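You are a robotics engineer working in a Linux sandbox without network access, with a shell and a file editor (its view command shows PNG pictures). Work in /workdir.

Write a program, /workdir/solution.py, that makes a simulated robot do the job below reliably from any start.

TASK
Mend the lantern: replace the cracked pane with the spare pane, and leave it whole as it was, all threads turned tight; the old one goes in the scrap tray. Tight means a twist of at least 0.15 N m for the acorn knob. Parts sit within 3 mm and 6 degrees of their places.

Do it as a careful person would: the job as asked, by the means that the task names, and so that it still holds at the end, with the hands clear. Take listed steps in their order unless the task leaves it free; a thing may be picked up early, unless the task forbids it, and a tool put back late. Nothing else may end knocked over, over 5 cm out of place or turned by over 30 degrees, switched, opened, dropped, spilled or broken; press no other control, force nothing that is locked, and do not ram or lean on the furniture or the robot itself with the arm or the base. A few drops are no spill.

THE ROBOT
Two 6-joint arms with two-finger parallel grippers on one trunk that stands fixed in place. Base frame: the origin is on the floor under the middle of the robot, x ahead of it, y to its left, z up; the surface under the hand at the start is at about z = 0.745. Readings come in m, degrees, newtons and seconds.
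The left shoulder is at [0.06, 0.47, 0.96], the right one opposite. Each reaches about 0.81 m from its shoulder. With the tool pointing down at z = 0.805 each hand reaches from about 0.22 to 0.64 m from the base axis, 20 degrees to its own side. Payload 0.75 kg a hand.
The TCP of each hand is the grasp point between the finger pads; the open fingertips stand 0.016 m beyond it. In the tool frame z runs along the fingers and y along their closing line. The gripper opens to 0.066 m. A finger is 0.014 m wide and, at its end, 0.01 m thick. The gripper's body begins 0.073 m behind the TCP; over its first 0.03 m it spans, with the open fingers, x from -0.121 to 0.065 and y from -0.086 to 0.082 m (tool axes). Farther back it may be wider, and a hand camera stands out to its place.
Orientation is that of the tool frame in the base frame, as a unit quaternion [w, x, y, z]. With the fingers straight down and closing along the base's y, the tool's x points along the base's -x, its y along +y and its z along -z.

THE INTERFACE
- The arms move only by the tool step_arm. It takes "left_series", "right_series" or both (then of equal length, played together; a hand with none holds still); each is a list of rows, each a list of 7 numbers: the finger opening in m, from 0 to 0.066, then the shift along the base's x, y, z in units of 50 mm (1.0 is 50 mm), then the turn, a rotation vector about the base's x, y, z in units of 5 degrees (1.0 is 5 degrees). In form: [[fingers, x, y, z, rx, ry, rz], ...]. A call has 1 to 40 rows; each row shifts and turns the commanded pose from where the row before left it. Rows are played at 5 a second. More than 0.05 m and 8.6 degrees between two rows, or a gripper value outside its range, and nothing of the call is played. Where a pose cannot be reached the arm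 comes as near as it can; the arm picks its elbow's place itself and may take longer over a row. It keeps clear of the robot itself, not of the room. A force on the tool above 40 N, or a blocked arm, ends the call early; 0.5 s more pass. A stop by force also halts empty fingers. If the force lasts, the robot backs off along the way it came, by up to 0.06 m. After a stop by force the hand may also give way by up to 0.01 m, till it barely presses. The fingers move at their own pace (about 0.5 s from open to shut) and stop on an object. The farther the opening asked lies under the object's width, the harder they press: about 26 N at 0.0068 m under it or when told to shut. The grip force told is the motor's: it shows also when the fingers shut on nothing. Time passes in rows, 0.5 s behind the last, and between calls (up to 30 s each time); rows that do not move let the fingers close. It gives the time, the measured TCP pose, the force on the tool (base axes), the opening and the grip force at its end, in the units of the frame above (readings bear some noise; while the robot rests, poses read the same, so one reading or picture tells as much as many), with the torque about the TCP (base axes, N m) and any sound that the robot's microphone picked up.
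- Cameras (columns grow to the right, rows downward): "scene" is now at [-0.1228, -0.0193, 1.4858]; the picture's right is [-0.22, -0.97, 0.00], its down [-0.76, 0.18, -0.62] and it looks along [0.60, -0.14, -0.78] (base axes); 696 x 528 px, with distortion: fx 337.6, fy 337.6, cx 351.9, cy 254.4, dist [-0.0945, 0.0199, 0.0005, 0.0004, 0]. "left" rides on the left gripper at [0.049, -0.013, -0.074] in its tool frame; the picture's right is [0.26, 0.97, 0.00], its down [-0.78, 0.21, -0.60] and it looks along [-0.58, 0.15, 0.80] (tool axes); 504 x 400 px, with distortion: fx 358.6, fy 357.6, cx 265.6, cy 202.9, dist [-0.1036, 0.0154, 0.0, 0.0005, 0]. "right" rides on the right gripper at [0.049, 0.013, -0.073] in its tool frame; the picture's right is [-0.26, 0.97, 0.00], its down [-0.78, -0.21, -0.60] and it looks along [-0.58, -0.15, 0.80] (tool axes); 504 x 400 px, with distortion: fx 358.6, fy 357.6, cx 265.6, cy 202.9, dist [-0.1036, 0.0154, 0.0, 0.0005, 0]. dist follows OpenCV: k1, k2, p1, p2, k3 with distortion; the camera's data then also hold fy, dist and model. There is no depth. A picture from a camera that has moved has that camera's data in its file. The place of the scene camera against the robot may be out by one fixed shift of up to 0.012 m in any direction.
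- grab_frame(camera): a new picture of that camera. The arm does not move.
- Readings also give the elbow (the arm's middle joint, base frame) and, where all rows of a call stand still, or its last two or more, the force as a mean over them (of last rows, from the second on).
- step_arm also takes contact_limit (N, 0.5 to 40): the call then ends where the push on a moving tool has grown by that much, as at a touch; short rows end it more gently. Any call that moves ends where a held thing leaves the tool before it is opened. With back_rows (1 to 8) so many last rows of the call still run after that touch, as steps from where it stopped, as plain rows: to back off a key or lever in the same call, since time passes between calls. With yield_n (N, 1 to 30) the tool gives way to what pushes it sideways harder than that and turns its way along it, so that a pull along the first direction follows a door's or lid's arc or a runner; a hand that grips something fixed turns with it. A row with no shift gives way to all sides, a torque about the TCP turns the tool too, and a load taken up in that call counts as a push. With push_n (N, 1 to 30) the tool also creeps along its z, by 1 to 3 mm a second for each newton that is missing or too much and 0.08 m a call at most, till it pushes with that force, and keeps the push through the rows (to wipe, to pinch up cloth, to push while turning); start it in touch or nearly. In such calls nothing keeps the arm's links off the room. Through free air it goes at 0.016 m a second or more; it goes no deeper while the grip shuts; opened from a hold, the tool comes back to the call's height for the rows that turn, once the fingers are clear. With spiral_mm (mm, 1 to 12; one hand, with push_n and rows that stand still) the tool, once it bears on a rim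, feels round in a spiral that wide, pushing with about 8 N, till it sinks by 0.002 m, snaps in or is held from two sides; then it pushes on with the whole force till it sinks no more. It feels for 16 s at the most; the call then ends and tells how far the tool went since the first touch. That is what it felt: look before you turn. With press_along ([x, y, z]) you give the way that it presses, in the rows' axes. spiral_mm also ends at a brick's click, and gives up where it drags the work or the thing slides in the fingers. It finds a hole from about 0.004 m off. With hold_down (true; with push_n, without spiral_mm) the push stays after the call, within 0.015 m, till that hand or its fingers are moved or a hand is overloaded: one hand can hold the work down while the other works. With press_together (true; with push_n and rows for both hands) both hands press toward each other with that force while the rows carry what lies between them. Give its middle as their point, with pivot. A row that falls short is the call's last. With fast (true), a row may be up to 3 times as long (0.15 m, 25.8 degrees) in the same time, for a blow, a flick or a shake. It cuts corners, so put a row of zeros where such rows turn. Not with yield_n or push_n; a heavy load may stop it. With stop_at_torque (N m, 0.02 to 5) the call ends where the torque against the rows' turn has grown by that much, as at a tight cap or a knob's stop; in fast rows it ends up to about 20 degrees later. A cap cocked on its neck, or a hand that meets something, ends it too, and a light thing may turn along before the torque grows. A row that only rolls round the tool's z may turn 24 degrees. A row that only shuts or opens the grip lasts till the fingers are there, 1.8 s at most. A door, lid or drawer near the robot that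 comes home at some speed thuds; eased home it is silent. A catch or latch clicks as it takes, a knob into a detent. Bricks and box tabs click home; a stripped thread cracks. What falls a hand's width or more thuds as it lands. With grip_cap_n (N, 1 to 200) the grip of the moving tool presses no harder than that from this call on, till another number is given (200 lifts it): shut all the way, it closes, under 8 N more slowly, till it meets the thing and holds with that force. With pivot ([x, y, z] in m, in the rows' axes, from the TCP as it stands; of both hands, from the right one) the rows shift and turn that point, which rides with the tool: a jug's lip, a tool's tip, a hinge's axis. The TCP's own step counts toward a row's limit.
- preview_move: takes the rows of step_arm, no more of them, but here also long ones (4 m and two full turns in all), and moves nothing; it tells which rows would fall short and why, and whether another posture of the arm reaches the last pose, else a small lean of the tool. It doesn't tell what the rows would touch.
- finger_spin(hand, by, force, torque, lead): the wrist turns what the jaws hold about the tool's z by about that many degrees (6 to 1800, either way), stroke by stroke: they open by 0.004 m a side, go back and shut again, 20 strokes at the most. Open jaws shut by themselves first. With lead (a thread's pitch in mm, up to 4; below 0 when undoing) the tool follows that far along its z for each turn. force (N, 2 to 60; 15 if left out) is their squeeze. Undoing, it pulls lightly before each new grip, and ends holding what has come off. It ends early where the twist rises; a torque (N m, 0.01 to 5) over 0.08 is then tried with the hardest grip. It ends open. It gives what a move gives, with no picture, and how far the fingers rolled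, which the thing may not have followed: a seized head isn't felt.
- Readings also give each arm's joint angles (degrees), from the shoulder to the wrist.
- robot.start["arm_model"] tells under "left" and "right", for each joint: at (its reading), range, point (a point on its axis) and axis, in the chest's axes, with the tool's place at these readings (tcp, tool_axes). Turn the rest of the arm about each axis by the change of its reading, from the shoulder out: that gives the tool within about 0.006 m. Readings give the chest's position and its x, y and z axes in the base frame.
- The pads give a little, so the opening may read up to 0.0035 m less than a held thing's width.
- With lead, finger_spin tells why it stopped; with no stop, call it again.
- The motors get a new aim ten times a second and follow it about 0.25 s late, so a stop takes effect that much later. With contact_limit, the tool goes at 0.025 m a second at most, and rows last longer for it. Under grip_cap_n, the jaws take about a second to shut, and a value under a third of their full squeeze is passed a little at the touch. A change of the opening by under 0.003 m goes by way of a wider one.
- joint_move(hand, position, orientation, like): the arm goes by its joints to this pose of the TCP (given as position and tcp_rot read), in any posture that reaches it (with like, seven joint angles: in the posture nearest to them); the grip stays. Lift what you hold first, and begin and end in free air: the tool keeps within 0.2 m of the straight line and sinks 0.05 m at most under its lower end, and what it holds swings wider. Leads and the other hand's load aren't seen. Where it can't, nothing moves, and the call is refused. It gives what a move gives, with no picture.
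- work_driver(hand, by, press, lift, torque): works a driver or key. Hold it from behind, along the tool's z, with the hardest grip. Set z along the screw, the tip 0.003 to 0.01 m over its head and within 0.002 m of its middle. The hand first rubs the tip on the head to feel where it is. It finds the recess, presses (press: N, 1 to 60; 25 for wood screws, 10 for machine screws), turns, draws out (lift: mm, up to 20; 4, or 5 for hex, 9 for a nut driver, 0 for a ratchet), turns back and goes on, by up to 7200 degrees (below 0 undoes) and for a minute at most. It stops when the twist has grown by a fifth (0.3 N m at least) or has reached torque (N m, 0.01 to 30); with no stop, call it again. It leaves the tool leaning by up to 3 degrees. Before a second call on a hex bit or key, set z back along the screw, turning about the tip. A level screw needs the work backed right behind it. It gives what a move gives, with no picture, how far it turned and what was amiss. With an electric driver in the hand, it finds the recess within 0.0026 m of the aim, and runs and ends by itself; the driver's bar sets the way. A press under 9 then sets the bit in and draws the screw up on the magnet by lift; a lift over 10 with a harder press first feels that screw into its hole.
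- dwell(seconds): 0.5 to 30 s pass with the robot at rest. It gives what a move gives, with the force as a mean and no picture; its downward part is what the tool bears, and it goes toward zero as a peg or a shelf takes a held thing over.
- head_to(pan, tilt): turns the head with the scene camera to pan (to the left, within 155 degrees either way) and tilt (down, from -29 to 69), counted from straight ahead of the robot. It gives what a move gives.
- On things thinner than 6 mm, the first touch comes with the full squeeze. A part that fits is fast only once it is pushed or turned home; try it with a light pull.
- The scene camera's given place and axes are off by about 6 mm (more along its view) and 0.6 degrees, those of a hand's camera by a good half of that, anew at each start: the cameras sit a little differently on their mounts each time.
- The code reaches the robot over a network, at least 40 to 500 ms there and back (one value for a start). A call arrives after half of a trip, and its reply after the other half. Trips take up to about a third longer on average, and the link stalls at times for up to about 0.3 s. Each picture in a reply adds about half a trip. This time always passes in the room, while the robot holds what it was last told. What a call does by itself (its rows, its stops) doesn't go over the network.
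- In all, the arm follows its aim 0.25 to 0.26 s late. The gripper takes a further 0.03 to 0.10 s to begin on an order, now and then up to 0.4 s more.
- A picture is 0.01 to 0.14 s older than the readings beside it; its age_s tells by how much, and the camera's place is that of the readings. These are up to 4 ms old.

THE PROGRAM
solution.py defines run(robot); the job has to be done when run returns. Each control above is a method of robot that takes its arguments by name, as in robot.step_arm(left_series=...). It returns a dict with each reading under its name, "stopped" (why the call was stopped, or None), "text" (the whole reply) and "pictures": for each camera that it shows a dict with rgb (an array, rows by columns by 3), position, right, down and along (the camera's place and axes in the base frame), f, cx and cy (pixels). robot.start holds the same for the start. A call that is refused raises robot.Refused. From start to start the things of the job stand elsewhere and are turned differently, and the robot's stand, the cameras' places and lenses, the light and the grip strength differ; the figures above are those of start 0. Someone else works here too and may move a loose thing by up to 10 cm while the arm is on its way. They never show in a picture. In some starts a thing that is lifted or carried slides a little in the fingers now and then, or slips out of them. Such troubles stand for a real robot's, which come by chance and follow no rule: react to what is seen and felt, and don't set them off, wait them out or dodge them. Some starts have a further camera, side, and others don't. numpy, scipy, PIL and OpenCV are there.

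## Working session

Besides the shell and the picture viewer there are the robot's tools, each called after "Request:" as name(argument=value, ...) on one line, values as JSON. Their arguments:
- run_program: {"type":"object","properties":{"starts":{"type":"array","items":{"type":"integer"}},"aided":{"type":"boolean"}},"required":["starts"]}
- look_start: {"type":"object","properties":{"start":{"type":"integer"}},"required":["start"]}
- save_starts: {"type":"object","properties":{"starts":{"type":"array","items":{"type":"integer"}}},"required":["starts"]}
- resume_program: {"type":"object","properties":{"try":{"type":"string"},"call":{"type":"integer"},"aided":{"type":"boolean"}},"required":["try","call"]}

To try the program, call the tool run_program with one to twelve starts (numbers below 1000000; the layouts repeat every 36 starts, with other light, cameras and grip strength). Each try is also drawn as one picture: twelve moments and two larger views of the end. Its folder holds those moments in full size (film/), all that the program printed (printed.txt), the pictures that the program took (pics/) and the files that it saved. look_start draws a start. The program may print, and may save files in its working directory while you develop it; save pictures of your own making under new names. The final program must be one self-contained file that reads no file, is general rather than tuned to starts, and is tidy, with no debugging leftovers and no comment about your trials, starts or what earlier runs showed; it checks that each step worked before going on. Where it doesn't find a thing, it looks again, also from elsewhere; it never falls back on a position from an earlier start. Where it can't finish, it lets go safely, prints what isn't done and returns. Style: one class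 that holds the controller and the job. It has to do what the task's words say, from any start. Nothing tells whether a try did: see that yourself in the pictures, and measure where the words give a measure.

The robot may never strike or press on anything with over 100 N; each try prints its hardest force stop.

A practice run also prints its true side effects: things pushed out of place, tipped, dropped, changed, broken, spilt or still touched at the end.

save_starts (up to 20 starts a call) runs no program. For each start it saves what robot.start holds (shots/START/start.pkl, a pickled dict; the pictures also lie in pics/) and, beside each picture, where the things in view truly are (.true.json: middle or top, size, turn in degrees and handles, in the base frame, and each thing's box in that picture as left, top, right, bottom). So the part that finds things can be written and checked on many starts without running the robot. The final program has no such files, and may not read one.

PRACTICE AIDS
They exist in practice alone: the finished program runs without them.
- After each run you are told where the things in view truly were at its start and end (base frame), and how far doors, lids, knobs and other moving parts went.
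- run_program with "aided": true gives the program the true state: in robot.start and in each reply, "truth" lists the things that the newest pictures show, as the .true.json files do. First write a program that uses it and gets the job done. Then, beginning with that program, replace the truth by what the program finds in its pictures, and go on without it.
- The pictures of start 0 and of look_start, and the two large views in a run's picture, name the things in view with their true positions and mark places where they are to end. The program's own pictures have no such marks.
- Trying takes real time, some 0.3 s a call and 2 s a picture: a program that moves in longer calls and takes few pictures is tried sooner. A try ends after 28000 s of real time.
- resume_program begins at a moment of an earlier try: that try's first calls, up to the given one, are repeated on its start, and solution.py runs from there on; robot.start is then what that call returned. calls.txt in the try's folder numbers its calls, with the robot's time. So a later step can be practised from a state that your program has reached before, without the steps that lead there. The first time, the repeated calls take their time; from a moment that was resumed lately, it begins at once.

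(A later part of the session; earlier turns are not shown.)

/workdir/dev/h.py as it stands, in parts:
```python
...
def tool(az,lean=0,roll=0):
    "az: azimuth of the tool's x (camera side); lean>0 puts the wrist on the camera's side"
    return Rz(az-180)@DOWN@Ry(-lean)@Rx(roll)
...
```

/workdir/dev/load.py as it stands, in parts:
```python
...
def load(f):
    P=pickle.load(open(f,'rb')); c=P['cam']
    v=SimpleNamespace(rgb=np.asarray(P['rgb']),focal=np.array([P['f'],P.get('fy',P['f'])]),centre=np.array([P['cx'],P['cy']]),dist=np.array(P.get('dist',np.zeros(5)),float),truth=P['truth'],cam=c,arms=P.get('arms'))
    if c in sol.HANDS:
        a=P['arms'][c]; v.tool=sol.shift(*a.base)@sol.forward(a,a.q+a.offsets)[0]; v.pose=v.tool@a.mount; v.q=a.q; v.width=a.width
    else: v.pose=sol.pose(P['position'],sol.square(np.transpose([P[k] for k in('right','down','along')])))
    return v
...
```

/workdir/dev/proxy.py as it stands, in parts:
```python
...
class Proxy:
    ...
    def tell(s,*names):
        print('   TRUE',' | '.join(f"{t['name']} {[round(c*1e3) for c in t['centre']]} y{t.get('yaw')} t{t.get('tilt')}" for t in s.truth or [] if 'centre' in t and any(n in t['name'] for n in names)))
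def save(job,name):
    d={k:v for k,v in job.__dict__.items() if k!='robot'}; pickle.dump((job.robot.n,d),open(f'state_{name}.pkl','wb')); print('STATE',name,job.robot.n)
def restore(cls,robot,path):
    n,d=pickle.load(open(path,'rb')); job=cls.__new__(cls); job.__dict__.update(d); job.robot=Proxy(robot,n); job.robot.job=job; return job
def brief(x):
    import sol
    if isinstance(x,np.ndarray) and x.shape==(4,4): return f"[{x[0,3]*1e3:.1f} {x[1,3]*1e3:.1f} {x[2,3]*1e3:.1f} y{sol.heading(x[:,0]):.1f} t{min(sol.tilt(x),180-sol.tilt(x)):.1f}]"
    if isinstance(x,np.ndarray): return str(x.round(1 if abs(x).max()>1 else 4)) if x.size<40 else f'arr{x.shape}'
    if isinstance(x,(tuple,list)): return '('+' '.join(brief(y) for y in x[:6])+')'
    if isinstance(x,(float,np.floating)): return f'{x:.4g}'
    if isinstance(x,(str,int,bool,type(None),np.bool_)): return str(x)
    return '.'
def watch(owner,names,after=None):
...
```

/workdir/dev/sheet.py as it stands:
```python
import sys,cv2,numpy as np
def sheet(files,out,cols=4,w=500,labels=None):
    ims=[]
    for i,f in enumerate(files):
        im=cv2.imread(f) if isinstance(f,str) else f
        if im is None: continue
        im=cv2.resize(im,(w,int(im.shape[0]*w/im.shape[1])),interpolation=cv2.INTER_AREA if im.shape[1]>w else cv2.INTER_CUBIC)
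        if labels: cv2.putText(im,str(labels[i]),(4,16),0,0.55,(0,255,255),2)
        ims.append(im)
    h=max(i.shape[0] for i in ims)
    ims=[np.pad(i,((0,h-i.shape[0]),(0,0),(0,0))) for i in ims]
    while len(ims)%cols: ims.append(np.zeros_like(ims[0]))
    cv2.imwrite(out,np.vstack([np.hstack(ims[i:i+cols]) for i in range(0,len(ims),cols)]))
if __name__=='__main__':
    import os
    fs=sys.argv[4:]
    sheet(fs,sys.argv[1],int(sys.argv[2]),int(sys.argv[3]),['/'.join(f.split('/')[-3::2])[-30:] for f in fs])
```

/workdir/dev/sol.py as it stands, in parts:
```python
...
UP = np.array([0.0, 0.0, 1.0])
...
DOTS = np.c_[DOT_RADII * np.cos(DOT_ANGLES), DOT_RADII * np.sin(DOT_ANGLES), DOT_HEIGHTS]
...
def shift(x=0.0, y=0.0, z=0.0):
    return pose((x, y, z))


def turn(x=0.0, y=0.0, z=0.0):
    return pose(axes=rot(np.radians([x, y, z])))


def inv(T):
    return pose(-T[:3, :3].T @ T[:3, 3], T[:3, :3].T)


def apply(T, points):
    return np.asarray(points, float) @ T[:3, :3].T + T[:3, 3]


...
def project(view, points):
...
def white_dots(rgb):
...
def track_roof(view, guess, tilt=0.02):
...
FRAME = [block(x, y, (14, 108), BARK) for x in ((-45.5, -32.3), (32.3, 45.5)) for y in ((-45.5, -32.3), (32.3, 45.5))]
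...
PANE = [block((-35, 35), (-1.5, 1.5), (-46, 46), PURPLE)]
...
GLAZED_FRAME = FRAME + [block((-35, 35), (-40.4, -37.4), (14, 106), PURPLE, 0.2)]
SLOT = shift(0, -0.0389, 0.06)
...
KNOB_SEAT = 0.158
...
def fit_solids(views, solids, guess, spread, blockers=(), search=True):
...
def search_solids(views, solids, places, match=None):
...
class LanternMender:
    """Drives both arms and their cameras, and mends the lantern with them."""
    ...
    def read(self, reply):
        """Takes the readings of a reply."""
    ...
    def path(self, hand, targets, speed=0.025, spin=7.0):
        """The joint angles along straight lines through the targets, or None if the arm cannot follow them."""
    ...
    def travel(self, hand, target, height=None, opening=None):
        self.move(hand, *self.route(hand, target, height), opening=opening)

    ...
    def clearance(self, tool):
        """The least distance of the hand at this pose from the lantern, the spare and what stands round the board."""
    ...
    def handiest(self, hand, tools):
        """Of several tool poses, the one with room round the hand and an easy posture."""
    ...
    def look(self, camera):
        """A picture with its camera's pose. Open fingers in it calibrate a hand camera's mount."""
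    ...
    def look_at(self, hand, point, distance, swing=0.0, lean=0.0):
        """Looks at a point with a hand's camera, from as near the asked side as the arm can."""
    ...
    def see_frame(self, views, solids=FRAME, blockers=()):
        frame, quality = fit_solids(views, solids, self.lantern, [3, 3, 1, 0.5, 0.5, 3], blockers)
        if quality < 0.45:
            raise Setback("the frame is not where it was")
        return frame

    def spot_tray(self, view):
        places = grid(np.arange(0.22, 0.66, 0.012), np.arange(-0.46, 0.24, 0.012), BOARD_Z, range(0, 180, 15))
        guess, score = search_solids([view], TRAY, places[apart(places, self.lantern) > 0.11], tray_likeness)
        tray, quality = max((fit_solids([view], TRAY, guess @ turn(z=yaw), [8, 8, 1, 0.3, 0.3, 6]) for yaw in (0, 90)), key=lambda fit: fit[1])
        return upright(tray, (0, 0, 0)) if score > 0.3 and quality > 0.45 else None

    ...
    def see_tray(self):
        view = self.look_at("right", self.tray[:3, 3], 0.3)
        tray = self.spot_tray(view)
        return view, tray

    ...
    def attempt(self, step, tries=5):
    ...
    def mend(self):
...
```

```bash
        """Winds the wrist up against the seated knob till the twist, less the friction, is well above tight."""
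        hand, arm = "left", self.arms["left"]
        for press in (16, 22, 28):
            self.regrip_knob(0, 0, 200)
            self.bear(hand, press)
            twists = []
            for _ in range(30):
                self.spin(hand, np.degrees(arm.aim[5]) - 1.5)
                twists.append(-arm.twist - np.median(self.drags))
                if len(twists) > 2 and np.mean(twists[-3:]) > 1.45 * TIGHT:
                    self.bear(hand, 0)
                    return
            self.bear(hand, 0)
            self.follow_lantern()
        raise Setback("the knob does not get tight")

    def fit_knob(self):
        if not self.knob_on and not self.holds("left"):
            self.take_knob()
        if self.knob_on:
            self.approach_knob()
        else:
            self.start_knob()
        for number in range(14):
            self.regrip_knob(160, max(0.005 - 0.0009 * number, 0))
            if self.stroke(-160, 12, stop_at_torque=TIGHT):
                break
        self.tighten_knob()
        self.release("left")
        self.back_off("left")
        self.park("left")
        rise = self.inspect()[1]
        if rise > 0.0025:
            self.unscrew_knob()
            raise Setback("the knob is fast before its seat")

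    # The roof

    def roof_hold(self):
        """A hold on two flats of the roof's collar."""
        azimuth = self.facing("left", self.lantern[:3, 3]) - heading(self.lantern[:, 0])
        return tool_pose((0, 0, 0.153), 45 * (azimuth // 45 + 0.5), 12) @ shift(z=-0.0095)

    def watch_point(self, hand, point, swing, others):
        """A view of the point from as near as the other hand, at any of its poses, allows."""
        for distance in np.arange(0.19, 0.45, 0.01):
            T = self.viewpoint(hand, point, distance, swing, 30, 0.9)
            if min(hand_gap(T, other) for other in others) > 0.03:
                break
        return T

    def lift_roof(self):
        """Draws the roof up off the rod, while the right hand's camera checks that the frame stays down."""
        hand, hold = "left", self.roof_hold()
        roof = self.approach_roof(hand, self.lantern, hold)
        self.lantern, grasp = upright(roof, ROOF_MIDDLE), roof @ hold
        self.travel("right", self.watch_point("right", apply(self.lantern, (0, 0, 0.1)), 0, [grasp, shift(z=0.075) @ grasp]))
        self.take(hand, "roof", roof)
        self.bear(hand, 0)
        for rise in (0.01, 0.035):
            self.settle(hand, shift(z=rise) @ grasp, 1.3, 3, 1.2, tries=4)
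        if fit_solids([self.look("right")], FRAME, self.lantern, [3, 3, 1, 0.5, 0.5, 3], [(ROOF, self.carried(hand))])[1] < 0.4:
            self.set_down(hand, roof)
            raise Setback("the frame rises with the roof")
        self.settle(hand, shift(z=0.075) @ grasp, 1.7, 3, 1.2, tries=3)
        self.roof_on = False

    def remove_roof(self):
        hand, arm = "left", self.arms["left"]
        if self.roof_on:
            self.lift_roof()
        if self.holds(hand):
            place = shift(z=-ROOF_RIM) @ pose(self.parking_spots()[1][:3, 3], self.lantern[:3, :3])
            self.travel(hand, shift(z=0.03) @ place @ arm.hold)
            arm.hold = inv(self.see_roof(hand, self.carried(hand))) @ self.where(hand)
            self.set_down(hand, place)
            self.back_off(hand)
            self.roof = self.see_roof(hand, place)
            self.park(hand)

    def take_roof(self):
        hand, hold = "left", self.roof_hold()
        self.look_at(hand, apply(self.lantern, (0, 0, 0.1)), 0.2, 0, 12)
        views = [self.look(hand)]
        self.lantern = self.see_frame(views, GLAZED_FRAME)
        for rise in (0.09, 0.03):
            self.travel(hand, shift(z=rise) @ self.lantern @ hold, 0.93)
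            views.append(self.look(hand))
        self.lantern = upright(self.see_frame(views[1:], GLAZED_FRAME), (0, 0, KNOB_SEAT))
        self.take(hand, "roof", self.approach_roof(hand, level(self.roof, ROOF_MIDDLE), hold))
        self.back_off(hand, 0.03)

    def lower_roof(self, rises):
        """Lowers the held roof along the rod, and lets go once it rests on the posts."""
        hand, arm = "left", self.arms["left"]
        for number, rise in enumerate(rises):
            if number < 2:
                arm.hold = inv(self.see_roof(hand, self.carried(hand))) @ self.where(hand)
            self.align(hand, self.lantern @ shift(z=0.14 + rise), shift(z=-0.14) @ arm.hold, [0.7, 0.7, 1.8, 0.9, 0.9, 1], 12 if number < 2 else 3)
            if self.carried(hand)[2, 3] > BOARD_Z + rise + 0.005:
                break
        self.touch_down(hand)
        if self.see_roof(hand, self.carried(hand))[2, 3] > BOARD_Z + 0.008:
            raise Setback("the roof does not slide down the rod")
        self.release(hand)
        self.roof_on = True
        self.back_off(hand)
        self.follow_lantern()
        self.park(hand)

    def inspect(self):
        """A look from the side. Gives the roof's error against the frame, and the knob's height over its seat."""
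        view = self.look_at("right", apply(self.lantern, (0, 0, 0.12)), 0.22, 0, 35)
        self.park("right")
        roof = self.spot_roof(view)
        if roof is None:
            raise Setback("the roof is not where it was")
        self.lantern = upright(roof, (0, 0, KNOB_SEAT))
        frame, quality = fit_solids([view], GLAZED_FRAME, self.lantern, [1.5, 1.5, 1.5, 0.5, 0.5, 6], [(ROOF, roof)])
        if quality < 0.45:
            raise Setback("the frame is not seen under the roof")
        knob, _ = fit_solids([view], KNOB, roof @ shift(z=KNOB_SEAT + 0.002), [0.5, 0.5, 4, 0.5, 0.5, 0.1])
        self.lantern = upright(frame, (0, 0, KNOB_SEAT))
        return gap(inv(frame) @ roof @ shift(*ROOF_MIDDLE), shift(*ROOF_MIDDLE)) / MM_DEG, apply(inv(roof), knob[:3, 3])[2] - KNOB_SEAT

    def fit_roof(self):
        hand = "left"
        if not self.roof_on:
            if not self.holds(hand):
                self.take_roof()
            self.travel(hand, shift(z=0.078) @ self.lantern @ self.arms[hand].hold)
            self.lower_roof((0.065, 0.045, 0.04, 0.035, 0.03, 0.025, 0.02, 0.012, 0.005))
        for _ in range(3):
            if (abs(self.inspect()[0]) < [2.5, 2.5, 2.2, 2, 2, 3]).all():
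                return
            self.take(hand, "roof", self.approach_roof(hand, self.lantern, self.roof_hold()))
            self.lower_roof((0.007, 0.005))
        raise Setback("the roof does not sit square on the frame")

    # The panes

    def see_slot(self):
        """Looks at the open frame with the right hand's camera. Gives the pose of the pane in its grooves, or None."""
        views = [self.look_at("right", apply(self.lantern, (0, 0, 0.09)), distance, swing, lean) for distance, swing, lean in ((0.22, -25, 25), (0.17, 0, 20))]
        self.lantern = self.see_frame(views[:1])
        frame, self.lantern = self.lantern, self.see_frame(views[1:])
        views[0].pose = self.lantern @ inv(frame) @ views[0].pose
        guess, score = search_solids(views, PANE, np.array([self.lantern @ SLOT @ shift(z=rise) for rise in np.arange(0, 0.09, 0.003)]))
        return fit_solids(views, PANE, guess, [0.3, 0.3, 3, 0.3, 1, 0.3], [(FRAME, self.lantern)])[0] if score > 0.3 else None

    def take_pane(self, pane, rises):
        """Grips a standing pane by its top edge and draws it straight up."""
        hand, grasp = "right", pane @ PANE_HOLD
        self.travel(hand, shift(z=0.03) @ grasp, 0.96, opening=0.018)
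        self.settle(hand, shift(z=0.025) @ grasp, 1.7, 3)
        self.settle(hand, grasp)
        self.take(hand, "pane", pane)
        self.bear(hand, 0)
        for rise in rises:
            self.settle(hand, shift(z=rise) @ grasp, 1.3, 4, tries=3)

    def lay_pane(self, places):
        """Sets the held pane's lower edge down, leaning over one of the places, and lets it tip flat."""
        hand, hold = "right", self.arms["right"].hold
        leaning = [shift(0, (0.046 * np.cos(np.radians(lean)) + 0.0075) * side, 0.005) @ turn(x=lean * side) @ shift(z=0.046) for lean in (45, 52) for side in (-1, 1)]
        target = self.handiest(hand, [place @ T @ hold for place in places for T in leaning])
        self.travel(hand, shift(z=0.05) @ target)
        self.set_down(hand, target @ inv(hold))
        self.grip(hand, 0.03)
        self.move(hand, self.where(hand) @ shift(z=-0.04), speed=0.006)

    def see_tray(self):
        view = self.look_at("right", self.tray[:3, 3], 0.3)
        tray = self.spot_tray(view)
        return view, tray

    def scrap_pane(self):
        if not self.holds("right"):
            pane = self.see_slot()
            if pane is not None:
                self.take_pane(pane, (0.01, 0.025, 0.045, 0.07, 0.09, 0.11))
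        if self.holds("right"):
            tray = self.see_tray()[1]
            if tray is None:
                raise Setback("the tray is not where it was")
            self.tray = tray
            self.lay_pane([tray @ turn(z=yaw) for yaw in (0, 180, 70, 90, 110, 250, 270, 290)])
        view = self.look_at("right", self.tray[:3, 3], 0.25)
        floor = apply(inv(view.pose) @ self.tray, grid(np.arange(-0.068, 0.069, 0.004), np.arange(-0.056, 0.057, 0.004), 0.006, [0])[:, :3, 3])
        if (sample(likeness(view.rgb, PURPLE), project(view, floor)[None]) > 0.2).mean() < 0.15:
            self.undone.append("put the cracked pane in the scrap tray")

    def take_spare(self):
        views = [self.look_at("right", self.spare[:3, 3], 0.22, swing, 20) for swing in (-40, 40, 0)]
        self.spare, quality = fit_solids(views, RACKED_PANE, self.spare, [4, 4, 2, 2, 1, 3])
        if quality < 0.55:
            raise Setback("the spare pane is not where it was")
        self.take_pane(self.spare, (0.01, 0.03))
        self.spare_racked = False

    def watch_pane(self, swing):
        mouth = self.lantern @ MOUTH
        return self.watch_point("left", apply(mouth, (0, 0, -0.013)), swing, [mouth @ shift(z=z) @ PANE_HOLD for z in (0.075, 0.05, 0, -0.048)])

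    def see_pane(self, spread=(2, 2, 2, 2, 2, 1.5)):
        """Measures the held pane against the frame, in two views of the left hand's camera."""
        arm, views = self.arms["right"], []
        self.swings = self.swings[::-1]
        for swing in self.swings:
            self.move("left", self.watch_pane(swing))
            view, tool = self.look("left"), self.where("right")
            frame, quality = fit_solids([view], FRAME, self.lantern, [4, 4, 2, 1, 1, 2], [(PANE, self.carried("right"))])
            if quality < 0.45:
                raise Setback("the frame is not where it was")
            view.pose = inv(tool) @ self.lantern @ inv(frame) @ view.pose
            views.append(view)
        pane, quality = fit_solids(views, PANE, inv(arm.hold), spread, [(FRAME, inv(tool) @ self.lantern)])
        if quality < 0.5:
            raise Setback("the pane is not seen in the hand")
        arm.hold = inv(pane)

    def pane_at(self):
        """The held pane's lower edge against the mouth of the grooves, in mm and degrees."""
        return gap(inv(self.lantern @ MOUTH) @ self.carried("right") @ shift(z=-0.046), np.eye(4)) / MM_DEG

    def aim_pane(self, along, across, height, tip, limits, tries=12):
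        target = self.lantern @ MOUTH @ pose(np.array([along, across, height]) / 1000) @ turn(y=-tip)
        self.align("right", target, shift(z=0.046) @ self.arms["right"].hold, limits, tries)

    def enter_slot(self, across):
        """Tries to bring the pane into the grooves, one corner first. Tells whether both corners are in."""
        self.aim_pane(1.2, across, 8, 5, [1.2, 0.8, 2, 1, 1, 0.4])
        self.see_pane()
        self.aim_pane(1.2, across, 6, 5, [0.8, 0.35, 1.5, 1, 1.2, 0.3], 20)
        for along, height, tip in ((1.2, 3, 5), (1, 0, 5), (-0.2, -1, 5), (0, -4, 5), (0, -7, 3)):
            self.aim_pane(along, across, height, tip, [0.8, 0.7, 1.2, 1.5, 1.5, 0.5], 3)
            if self.pane_at()[2] > height + 2.5:
                break
        self.bear("right", 0)
        self.see_pane()
        along, across, height, _, tip, _ = self.pane_at()
        if abs(across) < 2 and height + 0.61 * abs(tip) < -2:
            return True
        self.aim_pane(along, across, 10, -tip, [1.5, 1.5, 2, 2, 2, 1], 4)
        self.see_pane()
        return False

    def insert_pane(self):
        hand = "right"
        self.travel(hand, self.lantern @ MOUTH @ shift(z=0.076) @ self.arms[hand].hold)
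        self.travel("left", self.watch_pane(self.swings[1]))
        self.see_pane((4, 2, 4, 2, 6, 1.5))
        self.aim_pane(1, 0, 14, 5, [2, 2, 2, 1, 1, 1])
        if not any(self.enter_slot(across) for across in (0.4, 0.4, 1.0, -0.2, 0.4, 1.5, -0.7, 0.4)):
            raise Setback("the pane does not go into its grooves")
        for height in (-11, -20, -35, -55, -75, -90):
            self.aim_pane(0.2, 0.4, height, 0, [1.2, 1.2, 3.5, 1, 0.8, 0.8], 3)
        self.touch_down(hand)
        self.release(hand)
        self.back_off(hand, 0.04)
        self.park("left")

    def fit_pane(self):
        hand = "right"
        if self.spare_racked:
            self.take_spare()
        if self.holds(hand):
            self.insert_pane()
        for _ in range(3):
            pane = self.see_slot()
            if pane is None:
                self.spare_racked = True
                raise Setback("the spare pane is not in the frame")
            if apply(inv(self.lantern @ SLOT), pane[:3, 3])[2] < 0.002:
                self.park(hand)
                return
            self.take_pane(pane, ())
            self.touch_down(hand, 8)
            self.release(hand)
            self.back_off(hand, 0.04)
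        raise Setback("the spare pane does not go down to its seat")

    # The job

    def withdraw(self):
        """Parks both hands, the one farther from the lantern first. A loose part stays in its hand."""
        for hand, arm in self.arms.items():
            if arm.load == "lantern" and self.holds(hand):
                self.set_down(hand, upright(self.carried(hand), (0, 0, 0)))
            elif not self.holds(hand) and arm.opening < 0.01:
                self.release(hand)
        for hand in sorted(HANDS, key=lambda hand: 0 if self.lantern is None else -apart(self.where(hand), self.lantern)):
            self.move(hand, self.route(hand, self.where(hand))[0], speed=0.015)
            self.sync(hand)
            self.park(hand)

    def take_stock(self):
        """Looks anew for everything that lies loose."""
        self.find_lantern()
        self.survey_board()
        if not self.knob_on and self.arms["left"].load != "knob":
            self.knob = self.find(self.spot_knob, HANDS)
            self.knob_on = self.knob is None

    def attempt(self, step, tries=5):
        for number in range(tries):
            try:
                if number and step != self.survey:
                    self.withdraw()
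                    self.take_stock()
                step()
                return True
            except (Setback, self.robot.Refused) as trouble:
                print(f"{step.__name__.replace('_', ' ')}: {trouble}")
        return False

    def let_go(self):
        """Puts down what the hands hold, on a free part of the board, and parks them."""
        self.withdraw()
        if self.arms["left"].load == "knob":
            self.remove_knob()
        elif self.arms["left"].load == "roof":
            self.remove_roof()
        if self.holds("right"):
            free = np.minimum(self.room, apart(self.cells, self.lantern) - 0.08) - (self.reach("right", self.cells) - 0.5).clip(0)
            self.lay_pane([self.cells[free.argmax()] @ turn(z=yaw) for yaw in range(0, 360, 45)])
        self.withdraw()

    def mend(self):
        steps = [(self.survey, "find the lantern, the spare pane and the tray"),
                 (self.bring_lantern, "bring the lantern within reach of both hands"),
                 (self.remove_knob, "unscrew the knob"),
                 (self.remove_roof, "lift off the roof"),
                 (self.scrap_pane, "put the cracked pane in the scrap tray"),
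                 (self.fit_pane, "slide the spare pane in"),
                 (self.fit_roof, "put the roof back on"),
                 (self.fit_knob, "screw the knob on tight"),
                 (self.return_lantern, "put the lantern back where it stood")]
        for number, (step, _) in enumerate(steps):
            if not self.attempt(step):
                self.undone += [words for _, words in steps[number:]]
                self.attempt(self.let_go, tries=2)
                break
        print("Not done: " + "; ".join(self.undone) if self.undone else "The lantern is mended.")


def run(robot):
    LanternMender(robot).mend()
EOF
python3 - <<'EOF'
t=open('/workdir/dev/top.py').read()
t=t.replace('''def apart(a, b):''','''def level(T, pivot):
    return upright(T, pivot, apply(T, pivot)[2] - pivot[2])


def apart(a, b):''')
t=t.replace("TRAY = [block((-75, 75)","TRAY_HALF = np.array([0.075, 0.0625])\nTRAY = [block((-75, 75)").replace("> [0.075, 0.0625]).any(1)","> TRAY_HALF).any(1)")
t=t.replace("KNOB_WAIST = 0.02\n","KNOB_WAIST = 0.02\nTIGHT = 0.15\n")
open('/workdir/dev/top.py','w').write(t)
EOF
cat > dev/mk <<'EOF'
#!/bin/bash
cat /workdir/dev/top.py /workdir/dev/cls.py > /workdir/dev/sol.py; cd /workdir/dev; python3 -c "import sol"; python3 -m pyflakes sol.py 2>/dev/null
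EOF
chmod +x dev/mk; dev/mk; wc -l dev/sol.py
```

```text
1487 dev/sol.py
```

```bash
cd /workdir; python3 - <<'EOF'
s=open('dev/cls.py').read()
old=s[s.index("        leaning = [shift(0, (0.046"):s.index("        self.travel(hand, shift(z=0.05) @ target)")]
new='''        for lean in (45, 36):
            leaning = [shift(0, 0.04 * side, 0.005) @ turn(x=lean * side) @ shift(z=0.046) for side in (-1, 1)]
            target = self.handiest(hand, [place @ T @ hold for place in places for T in leaning])
            if self.clearance(target) > 0.008:
                break
'''
s=s.replace(old,new)
s=s.replace('''    def see_tray(self):
        view = self.look_at("right", self.tray[:3, 3], 0.3)
        tray = self.spot_tray(view)
        return view, tray

''','').replace('tray = self.see_tray()[1]','tray = self.spot_tray(self.look_at("right", self.tray[:3, 3], 0.3))')
s=s.replace('''        self.look_at(hand, apply(self.lantern, (0, 0, 0.1)), 0.2, 0, 12)
        views = [self.look(hand)]
        self.lantern = self.see_frame(views, GLAZED_FRAME)
''','''        self.lantern = self.see_frame([self.look_at(hand, apply(self.lantern, (0, 0, 0.1)), 0.2, 0, 12)], GLAZED_FRAME)
        views = []
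''').replace("self.see_frame(views[1:], GLAZED_FRAME), (0, 0, KNOB_SEAT))","self.see_frame(views, GLAZED_FRAME), (0, 0, KNOB_SEAT))")
s=s.replace("(0, 180, 70, 90, 110, 250, 270, 290)","(0, 180, 12, -12, 168, 192, 70, 90, 110, 250, 270, 290)")
open('dev/cls.py','w').write(s)
EOF
dev/mk
cat > dev/hdr.py <<'EOF'
import sys,time,traceback; sys.path.insert(0,'/workdir/dev')
import sol
from sol import *
from proxy import *
def f2(x): return ' '.join(f'{v:.2f}' for v in x)
def resumed(robot,path):
    j=restore(LanternMender,robot,path); j.read(j.robot.dwell(seconds=0.5)); return j
def st(j,n): j.robot.tell('frame','knob','roof','cracked','spare','scrap'); save(j,n)
STEPS='survey bring_lantern remove_knob remove_roof scrap_pane fit_pane fit_roof fit_knob return_lantern take_stock let_go withdraw'.split()
def staged(n):
    f=getattr(LanternMender,n)
    def g(s):
        t=time.process_time(); n0=s.robot.n
        if n not in('withdraw','take_stock'): save(s,f'{n}_{n0}')
        try: f(s)
        except Exception as e:
            print(f'!! {n} #{s.robot.n} {e!r}'[:260],'@',' < '.join(x.name for x in traceback.extract_tb(e.__traceback__)[:0:-1])); s.robot.tell('frame','knob','roof','cracked','spare','scrap'); raise
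        if n!='withdraw': print(f'== {n} #{n0}-{s.robot.n} cpu {time.process_time()-t:.0f}s L',brief(s.lantern)); s.robot.tell('frame','knob','roof','cracked','spare','scrap')
    g.__name__=n; setattr(LanternMender,n,g)
for n in STEPS: staged(n)
watch(LanternMender,'enter_slot inspect knob_holds see_slot stroke work_place parking_spots calibrate')
def full(robot):
    r=Proxy(robot); j=LanternMender(r); r.job=j; j.mend()
def go_on(robot,path,first):
    j=resumed(robot,path)
    for n in STEPS[STEPS.index(first):9]:
        if not j.attempt(getattr(j,n)): print('GAVE UP'); j.attempt(j.let_go,tries=2); break
    print(j.undone)
EOF
cat > solution.py <<'EOF'
import sys; sys.path.insert(0,'/workdir/dev')
from hdr import *
def run(robot): full(robot)
EOF
cat > dev/sm <<'EOF'
#!/bin/bash
# usage: sm RUNPREFIX... : steps and setbacks
for p in "$@"; do for d in /workdir/runs/$p*/; do echo "--- $d"; grep '^==\|^!!\|^Not done\|^The lantern\|enter_slot\|inspect\|left the tool\|thud\|crack \|heard' $d/trace.txt | grep -v TRUE | cut -c1-230; done; done
EOF
chmod +x dev/sm
```

```text
(no output)
```

Request:
run_program(starts=[3,4], aided=true)

```text
start 3: the program ran to its end; ended at 1057 s after 767 calls; force stops 0; side effects: none; picture: runs/037_start3/film.png
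truly, at the start (base frame, m): lantern frame middle [0.47, 0.067, 0.838], turned -117.0 degrees; spare pane middle [0.452, -0.102, 0.8], turned -88.0 degrees; yellow pane middle [0.452, 0.032, 0.814], turned -27.0 degrees; blue pane middle [0.487, 0.102, 0.814], turned 153.0 degrees; toadstool roof middle [0.47, 0.067, 0.887], turned -117.0 degrees; acorn knob middle [0.47, 0.067, 0.928], turned -117.0 degrees; cracked pane middle [0.435, 0.084, 0.814], turned -117.0 degrees; scrap tray top [0.333, -0.172, 0.758], turned -88.0 degrees; scrap tray middle [0.333, -0.172, 0.763], turned -88.0 degrees; lantern project board middle [0.411, 0.011, 0.756], turned -88.0 degrees
truly, at the end (base frame, m): lantern frame middle [0.383, 0.071, 0.838], turned -130.0 degrees; spare pane middle [0.291, -0.058, 0.765], turned -104.0 degrees; yellow pane middle [0.358, 0.041, 0.814], turned -40.0 degrees; green pane middle [0.413, 0.046, 0.814], turned 50.0 degrees; blue pane middle [0.408, 0.101, 0.814], turned 140.0 degrees; candle sleeve middle [0.384, 0.071, 0.798], turned -130.0 degrees; toadstool roof middle [0.48, 0.233, 0.779], turned -117.0 degrees; acorn knob middle [0.306, 0.235, 0.77], turned -171.0 degrees; cracked pane middle [0.353, 0.096, 0.814], turned -130.0 degrees; scrap tray top [0.334, -0.175, 0.758], turned -87.0 degrees; folded green t-shirt middle [0.407, 0.455, 0.776], turned -89.0 degrees; scrap tray middle [0.334, -0.175, 0.763], turned -87.0 degrees; purple t-shirt middle [0.431, -0.488, 0.783]; folded green t-shirt middle [0.417, 0.459, 0.755], turned -91.0 degrees; laundry tray middle [0.427, -0.48, 0.772], turned -90.0 degrees; sign letter a middle [0.287, 0.647, 0.751], turned -70.0 degrees

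start 4: the program ran to its end; ended at 2384 s after 1972 calls; force stops 0; side effects: pane purple is still touched; picture: runs/037_start4/film.png
truly, at the start (base frame, m): lantern frame middle [0.458, 0.058, 0.838], turned -97.0 degrees; spare pane middle [0.494, -0.171, 0.8], turned -94.0 degrees; yellow pane middle [0.453, 0.019, 0.814], turned -7.0 degrees; blue pane middle [0.463, 0.096, 0.814], turned 173.0 degrees; toadstool roof middle [0.458, 0.058, 0.887], turned -97.0 degrees; acorn knob middle [0.458, 0.058, 0.928], turned -97.0 degrees; cracked pane middle [0.419, 0.063, 0.814], turned -97.0 degrees; scrap tray top [0.368, -0.227, 0.758], turned -94.0 degrees; scrap tray middle [0.368, -0.227, 0.763], turned -94.0 degrees; sign letter a middle [0.337, 0.597, 0.751], turned -70.0 degrees; lantern project board middle [0.466, -0.053, 0.756], turned -94.0 degrees; half moon middle [0.422, 0.603, 0.751], turned -65.0 degrees; sign letter i middle [0.512, 0.63, 0.751], turned -55.0 degrees
truly, at the end (base frame, m): lantern frame middle [0.363, 0.059, 0.838], turned -153.0 degrees; spare pane middle [0.34, 0.081, 0.979], turned -153.0 degrees; yellow pane middle [0.329, 0.041, 0.814], turned -63.0 degrees; green pane middle [0.381, 0.024, 0.814], turned 27.0 degrees; blue pane middle [0.398, 0.076, 0.814], turned 117.0 degrees; candle sleeve middle [0.363, 0.059, 0.798], turned -153.0 degrees; toadstool roof middle [0.499, 0.173, 0.779], turned -123.0 degrees; acorn knob middle [0.375, 0.209, 0.77], turned 160.0 degrees; cracked pane middle [0.346, 0.094, 0.814], turned -153.0 degrees; scrap tray top [0.368, -0.225, 0.758], turned -94.0 degrees; folded green t-shirt middle [0.457, 0.405, 0.776], turned -89.0 degrees; lantern project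 board middle [0.466, -0.052, 0.756], turned -94.0 degrees; folded green t-shirt middle [0.467, 0.409, 0.755], turned -91.0 degrees; sign letter a middle [0.337, 0.597, 0.751], turned -70.0 degrees; scrap tray middle [0.368, -0.225, 0.763], turned -94.0 degrees; half moon middle [0.422, 0.603, 0.751], turned -65.0 degrees
```

```bash
cd /workdir; dev/sm 037 038
```

```text
--- /workdir/runs/037_start3/
== survey #0-46 cpu 7s L [467.8 67.1 754.0 y-116.8 t0.0]
!! bring_lantern #61 Setback('the roof is not where it was') @ see_roof < carry_lantern < bring_lantern
== take_stock #76-89 cpu 2s L [395.7 59.8 754.0 y-116.9 t0.0]
== bring_lantern #89-103 cpu 4s L [395.3 60.1 754.0 y-116.8 t0.0]
== remove_knob #103-206 cpu 8s L [393.3 60.8 754.0 y-116.9 t0.0]
== remove_roof #206-241 cpu 2s L [393.5 61.0 754.0 y-117.0 t0.0]
== scrap_pane #241-247 cpu 1s L [393.6 61.6 754.6 y-117.0 t0.2]
  > enter_slot = False
  > enter_slot = False
  ! enter_slot: Setback('the frame is not where it was')
!! fit_pane #397 Setback('the frame is not where it was') @ see_pane < enter_slot < g < <genexpr> < insert_pane < fit_pane
!! withdraw #403 Setback('the arm fell short of its aim') @ play < move < travel < park < withdraw
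!! withdraw #406 Setback('the arm cannot go that way') @ move < withdraw
== take_stock #412-440 cpu 8s L [388.0 67.4 754.0 y-122.5 t0.0]
  > enter_slot = False
  > enter_slot = False
  > enter_slot = False
  > enter_slot = False
  > enter_slot = False
  > enter_slot = False
  > enter_slot = False
  > enter_slot = False
!! fit_pane #697 Setback('the pane does not go into its grooves') @ insert_pane < fit_pane
== take_stock #703-731 cpu 10s L [381.3 73.3 754.0 y-130.4 t0.0]
!! fit_pane #737 Setback('the pane is not seen in the hand') @ see_pane < insert_pane < fit_pane
== let_go #737-767 cpu 1s L [381.3 73.3 754.0 y-130.4 t0.0]
Not done: put the cracked pane in the scrap tray; slide the spare pane in; put the roof back on; screw the knob on tight; put the lantern back where it stood
--- /workdir/runs/037_start4/
== survey #0-43 cpu 7s L [452.4 53.7 754.0 y-98.0 t0.0]
== bring_lantern #43-93 cpu 5s L [385.3 26.3 754.0 y-122.3 t0.0]
== remove_knob #93-203 cpu 8s L [382.4 28.9 754.0 y-122.2 t0.0]
== remove_roof #203-236 cpu 2s L [382.5 28.7 754.0 y-122.3 t0.0]
== scrap_pane #236-242 cpu 0s L [383.1 26.8 755.2 y-122.2 t0.5]
  > enter_slot = False
  > enter_slot = False
  > enter_slot = False
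  > enter_slot = False
  > enter_slot = False
  ! enter_slot: Setback('the frame is not where it was')
!! fit_pane #475 Setback('the frame is not where it was') @ see_pane < enter_slot < g < <genexpr> < insert_pane < fit_pane
== take_stock #481-509 cpu 7s L [371.7 37.7 754.0 y-133.8 t0.0]
  > enter_slot = False
  > enter_slot = False
  > enter_slot = False
  > enter_slot = False
  > enter_slot = False
  > enter_slot = False
  > enter_slot = False
  > enter_slot = False
!! fit_pane #870 Setback('the pane does not go into its grooves') @ insert_pane < fit_pane
== take_stock #876-904 cpu 8s L [364.7 44.9 754.0 y-141.8 t0.0]
  > enter_slot = False
  > enter_slot = False
  > enter_slot = False
  > enter_slot = False
  > enter_slot = False
  > enter_slot = False
  > enter_slot = False
  > enter_slot = False
!! fit_pane #1229 Setback('the pane does not go into its grooves') @ insert_pane < fit_pane
== take_stock #1235-1263 cpu 8s L [361.4 50.2 754.0 y-147.0 t0.0]
  > enter_slot = False
  > enter_slot = False
  > enter_slot = False
  > enter_slot = False
  > enter_slot = False
  > enter_slot = False
  > enter_slot = False
  > enter_slot = False
!! fit_pane #1586 Setback('the pane does not go into its grooves') @ insert_pane < fit_pane
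== take_stock #1592-1620 cpu 8s L [356.9 57.5 754.0 y-153.6 t0.0]
  > enter_slot = False
  > enter_slot = False
  > enter_slot = False
  > enter_slot = False
  > enter_slot = False
  > enter_slot = False
  > enter_slot = False
  > enter_slot = False
!! fit_pane #1964 Setback('the pane does not go into its grooves') @ insert_pane < fit_pane
!! withdraw #1969 Setback('the arm cannot go that way') @ move < travel < park < withdraw
!! let_go #1969 Setback('the arm cannot go that way') @ move < travel < park < withdraw < g < let_go
!! withdraw #1972 Setback('the arm cannot go that way') @ move < withdraw
Not done: put the cracked pane in the scrap tray; slide the spare pane in; put the roof back on; screw the knob on tight; put the lantern back where it stood
--- /workdir/runs/038*/grep: /workdir/runs/038*//trace.txt: No such file or directory
```

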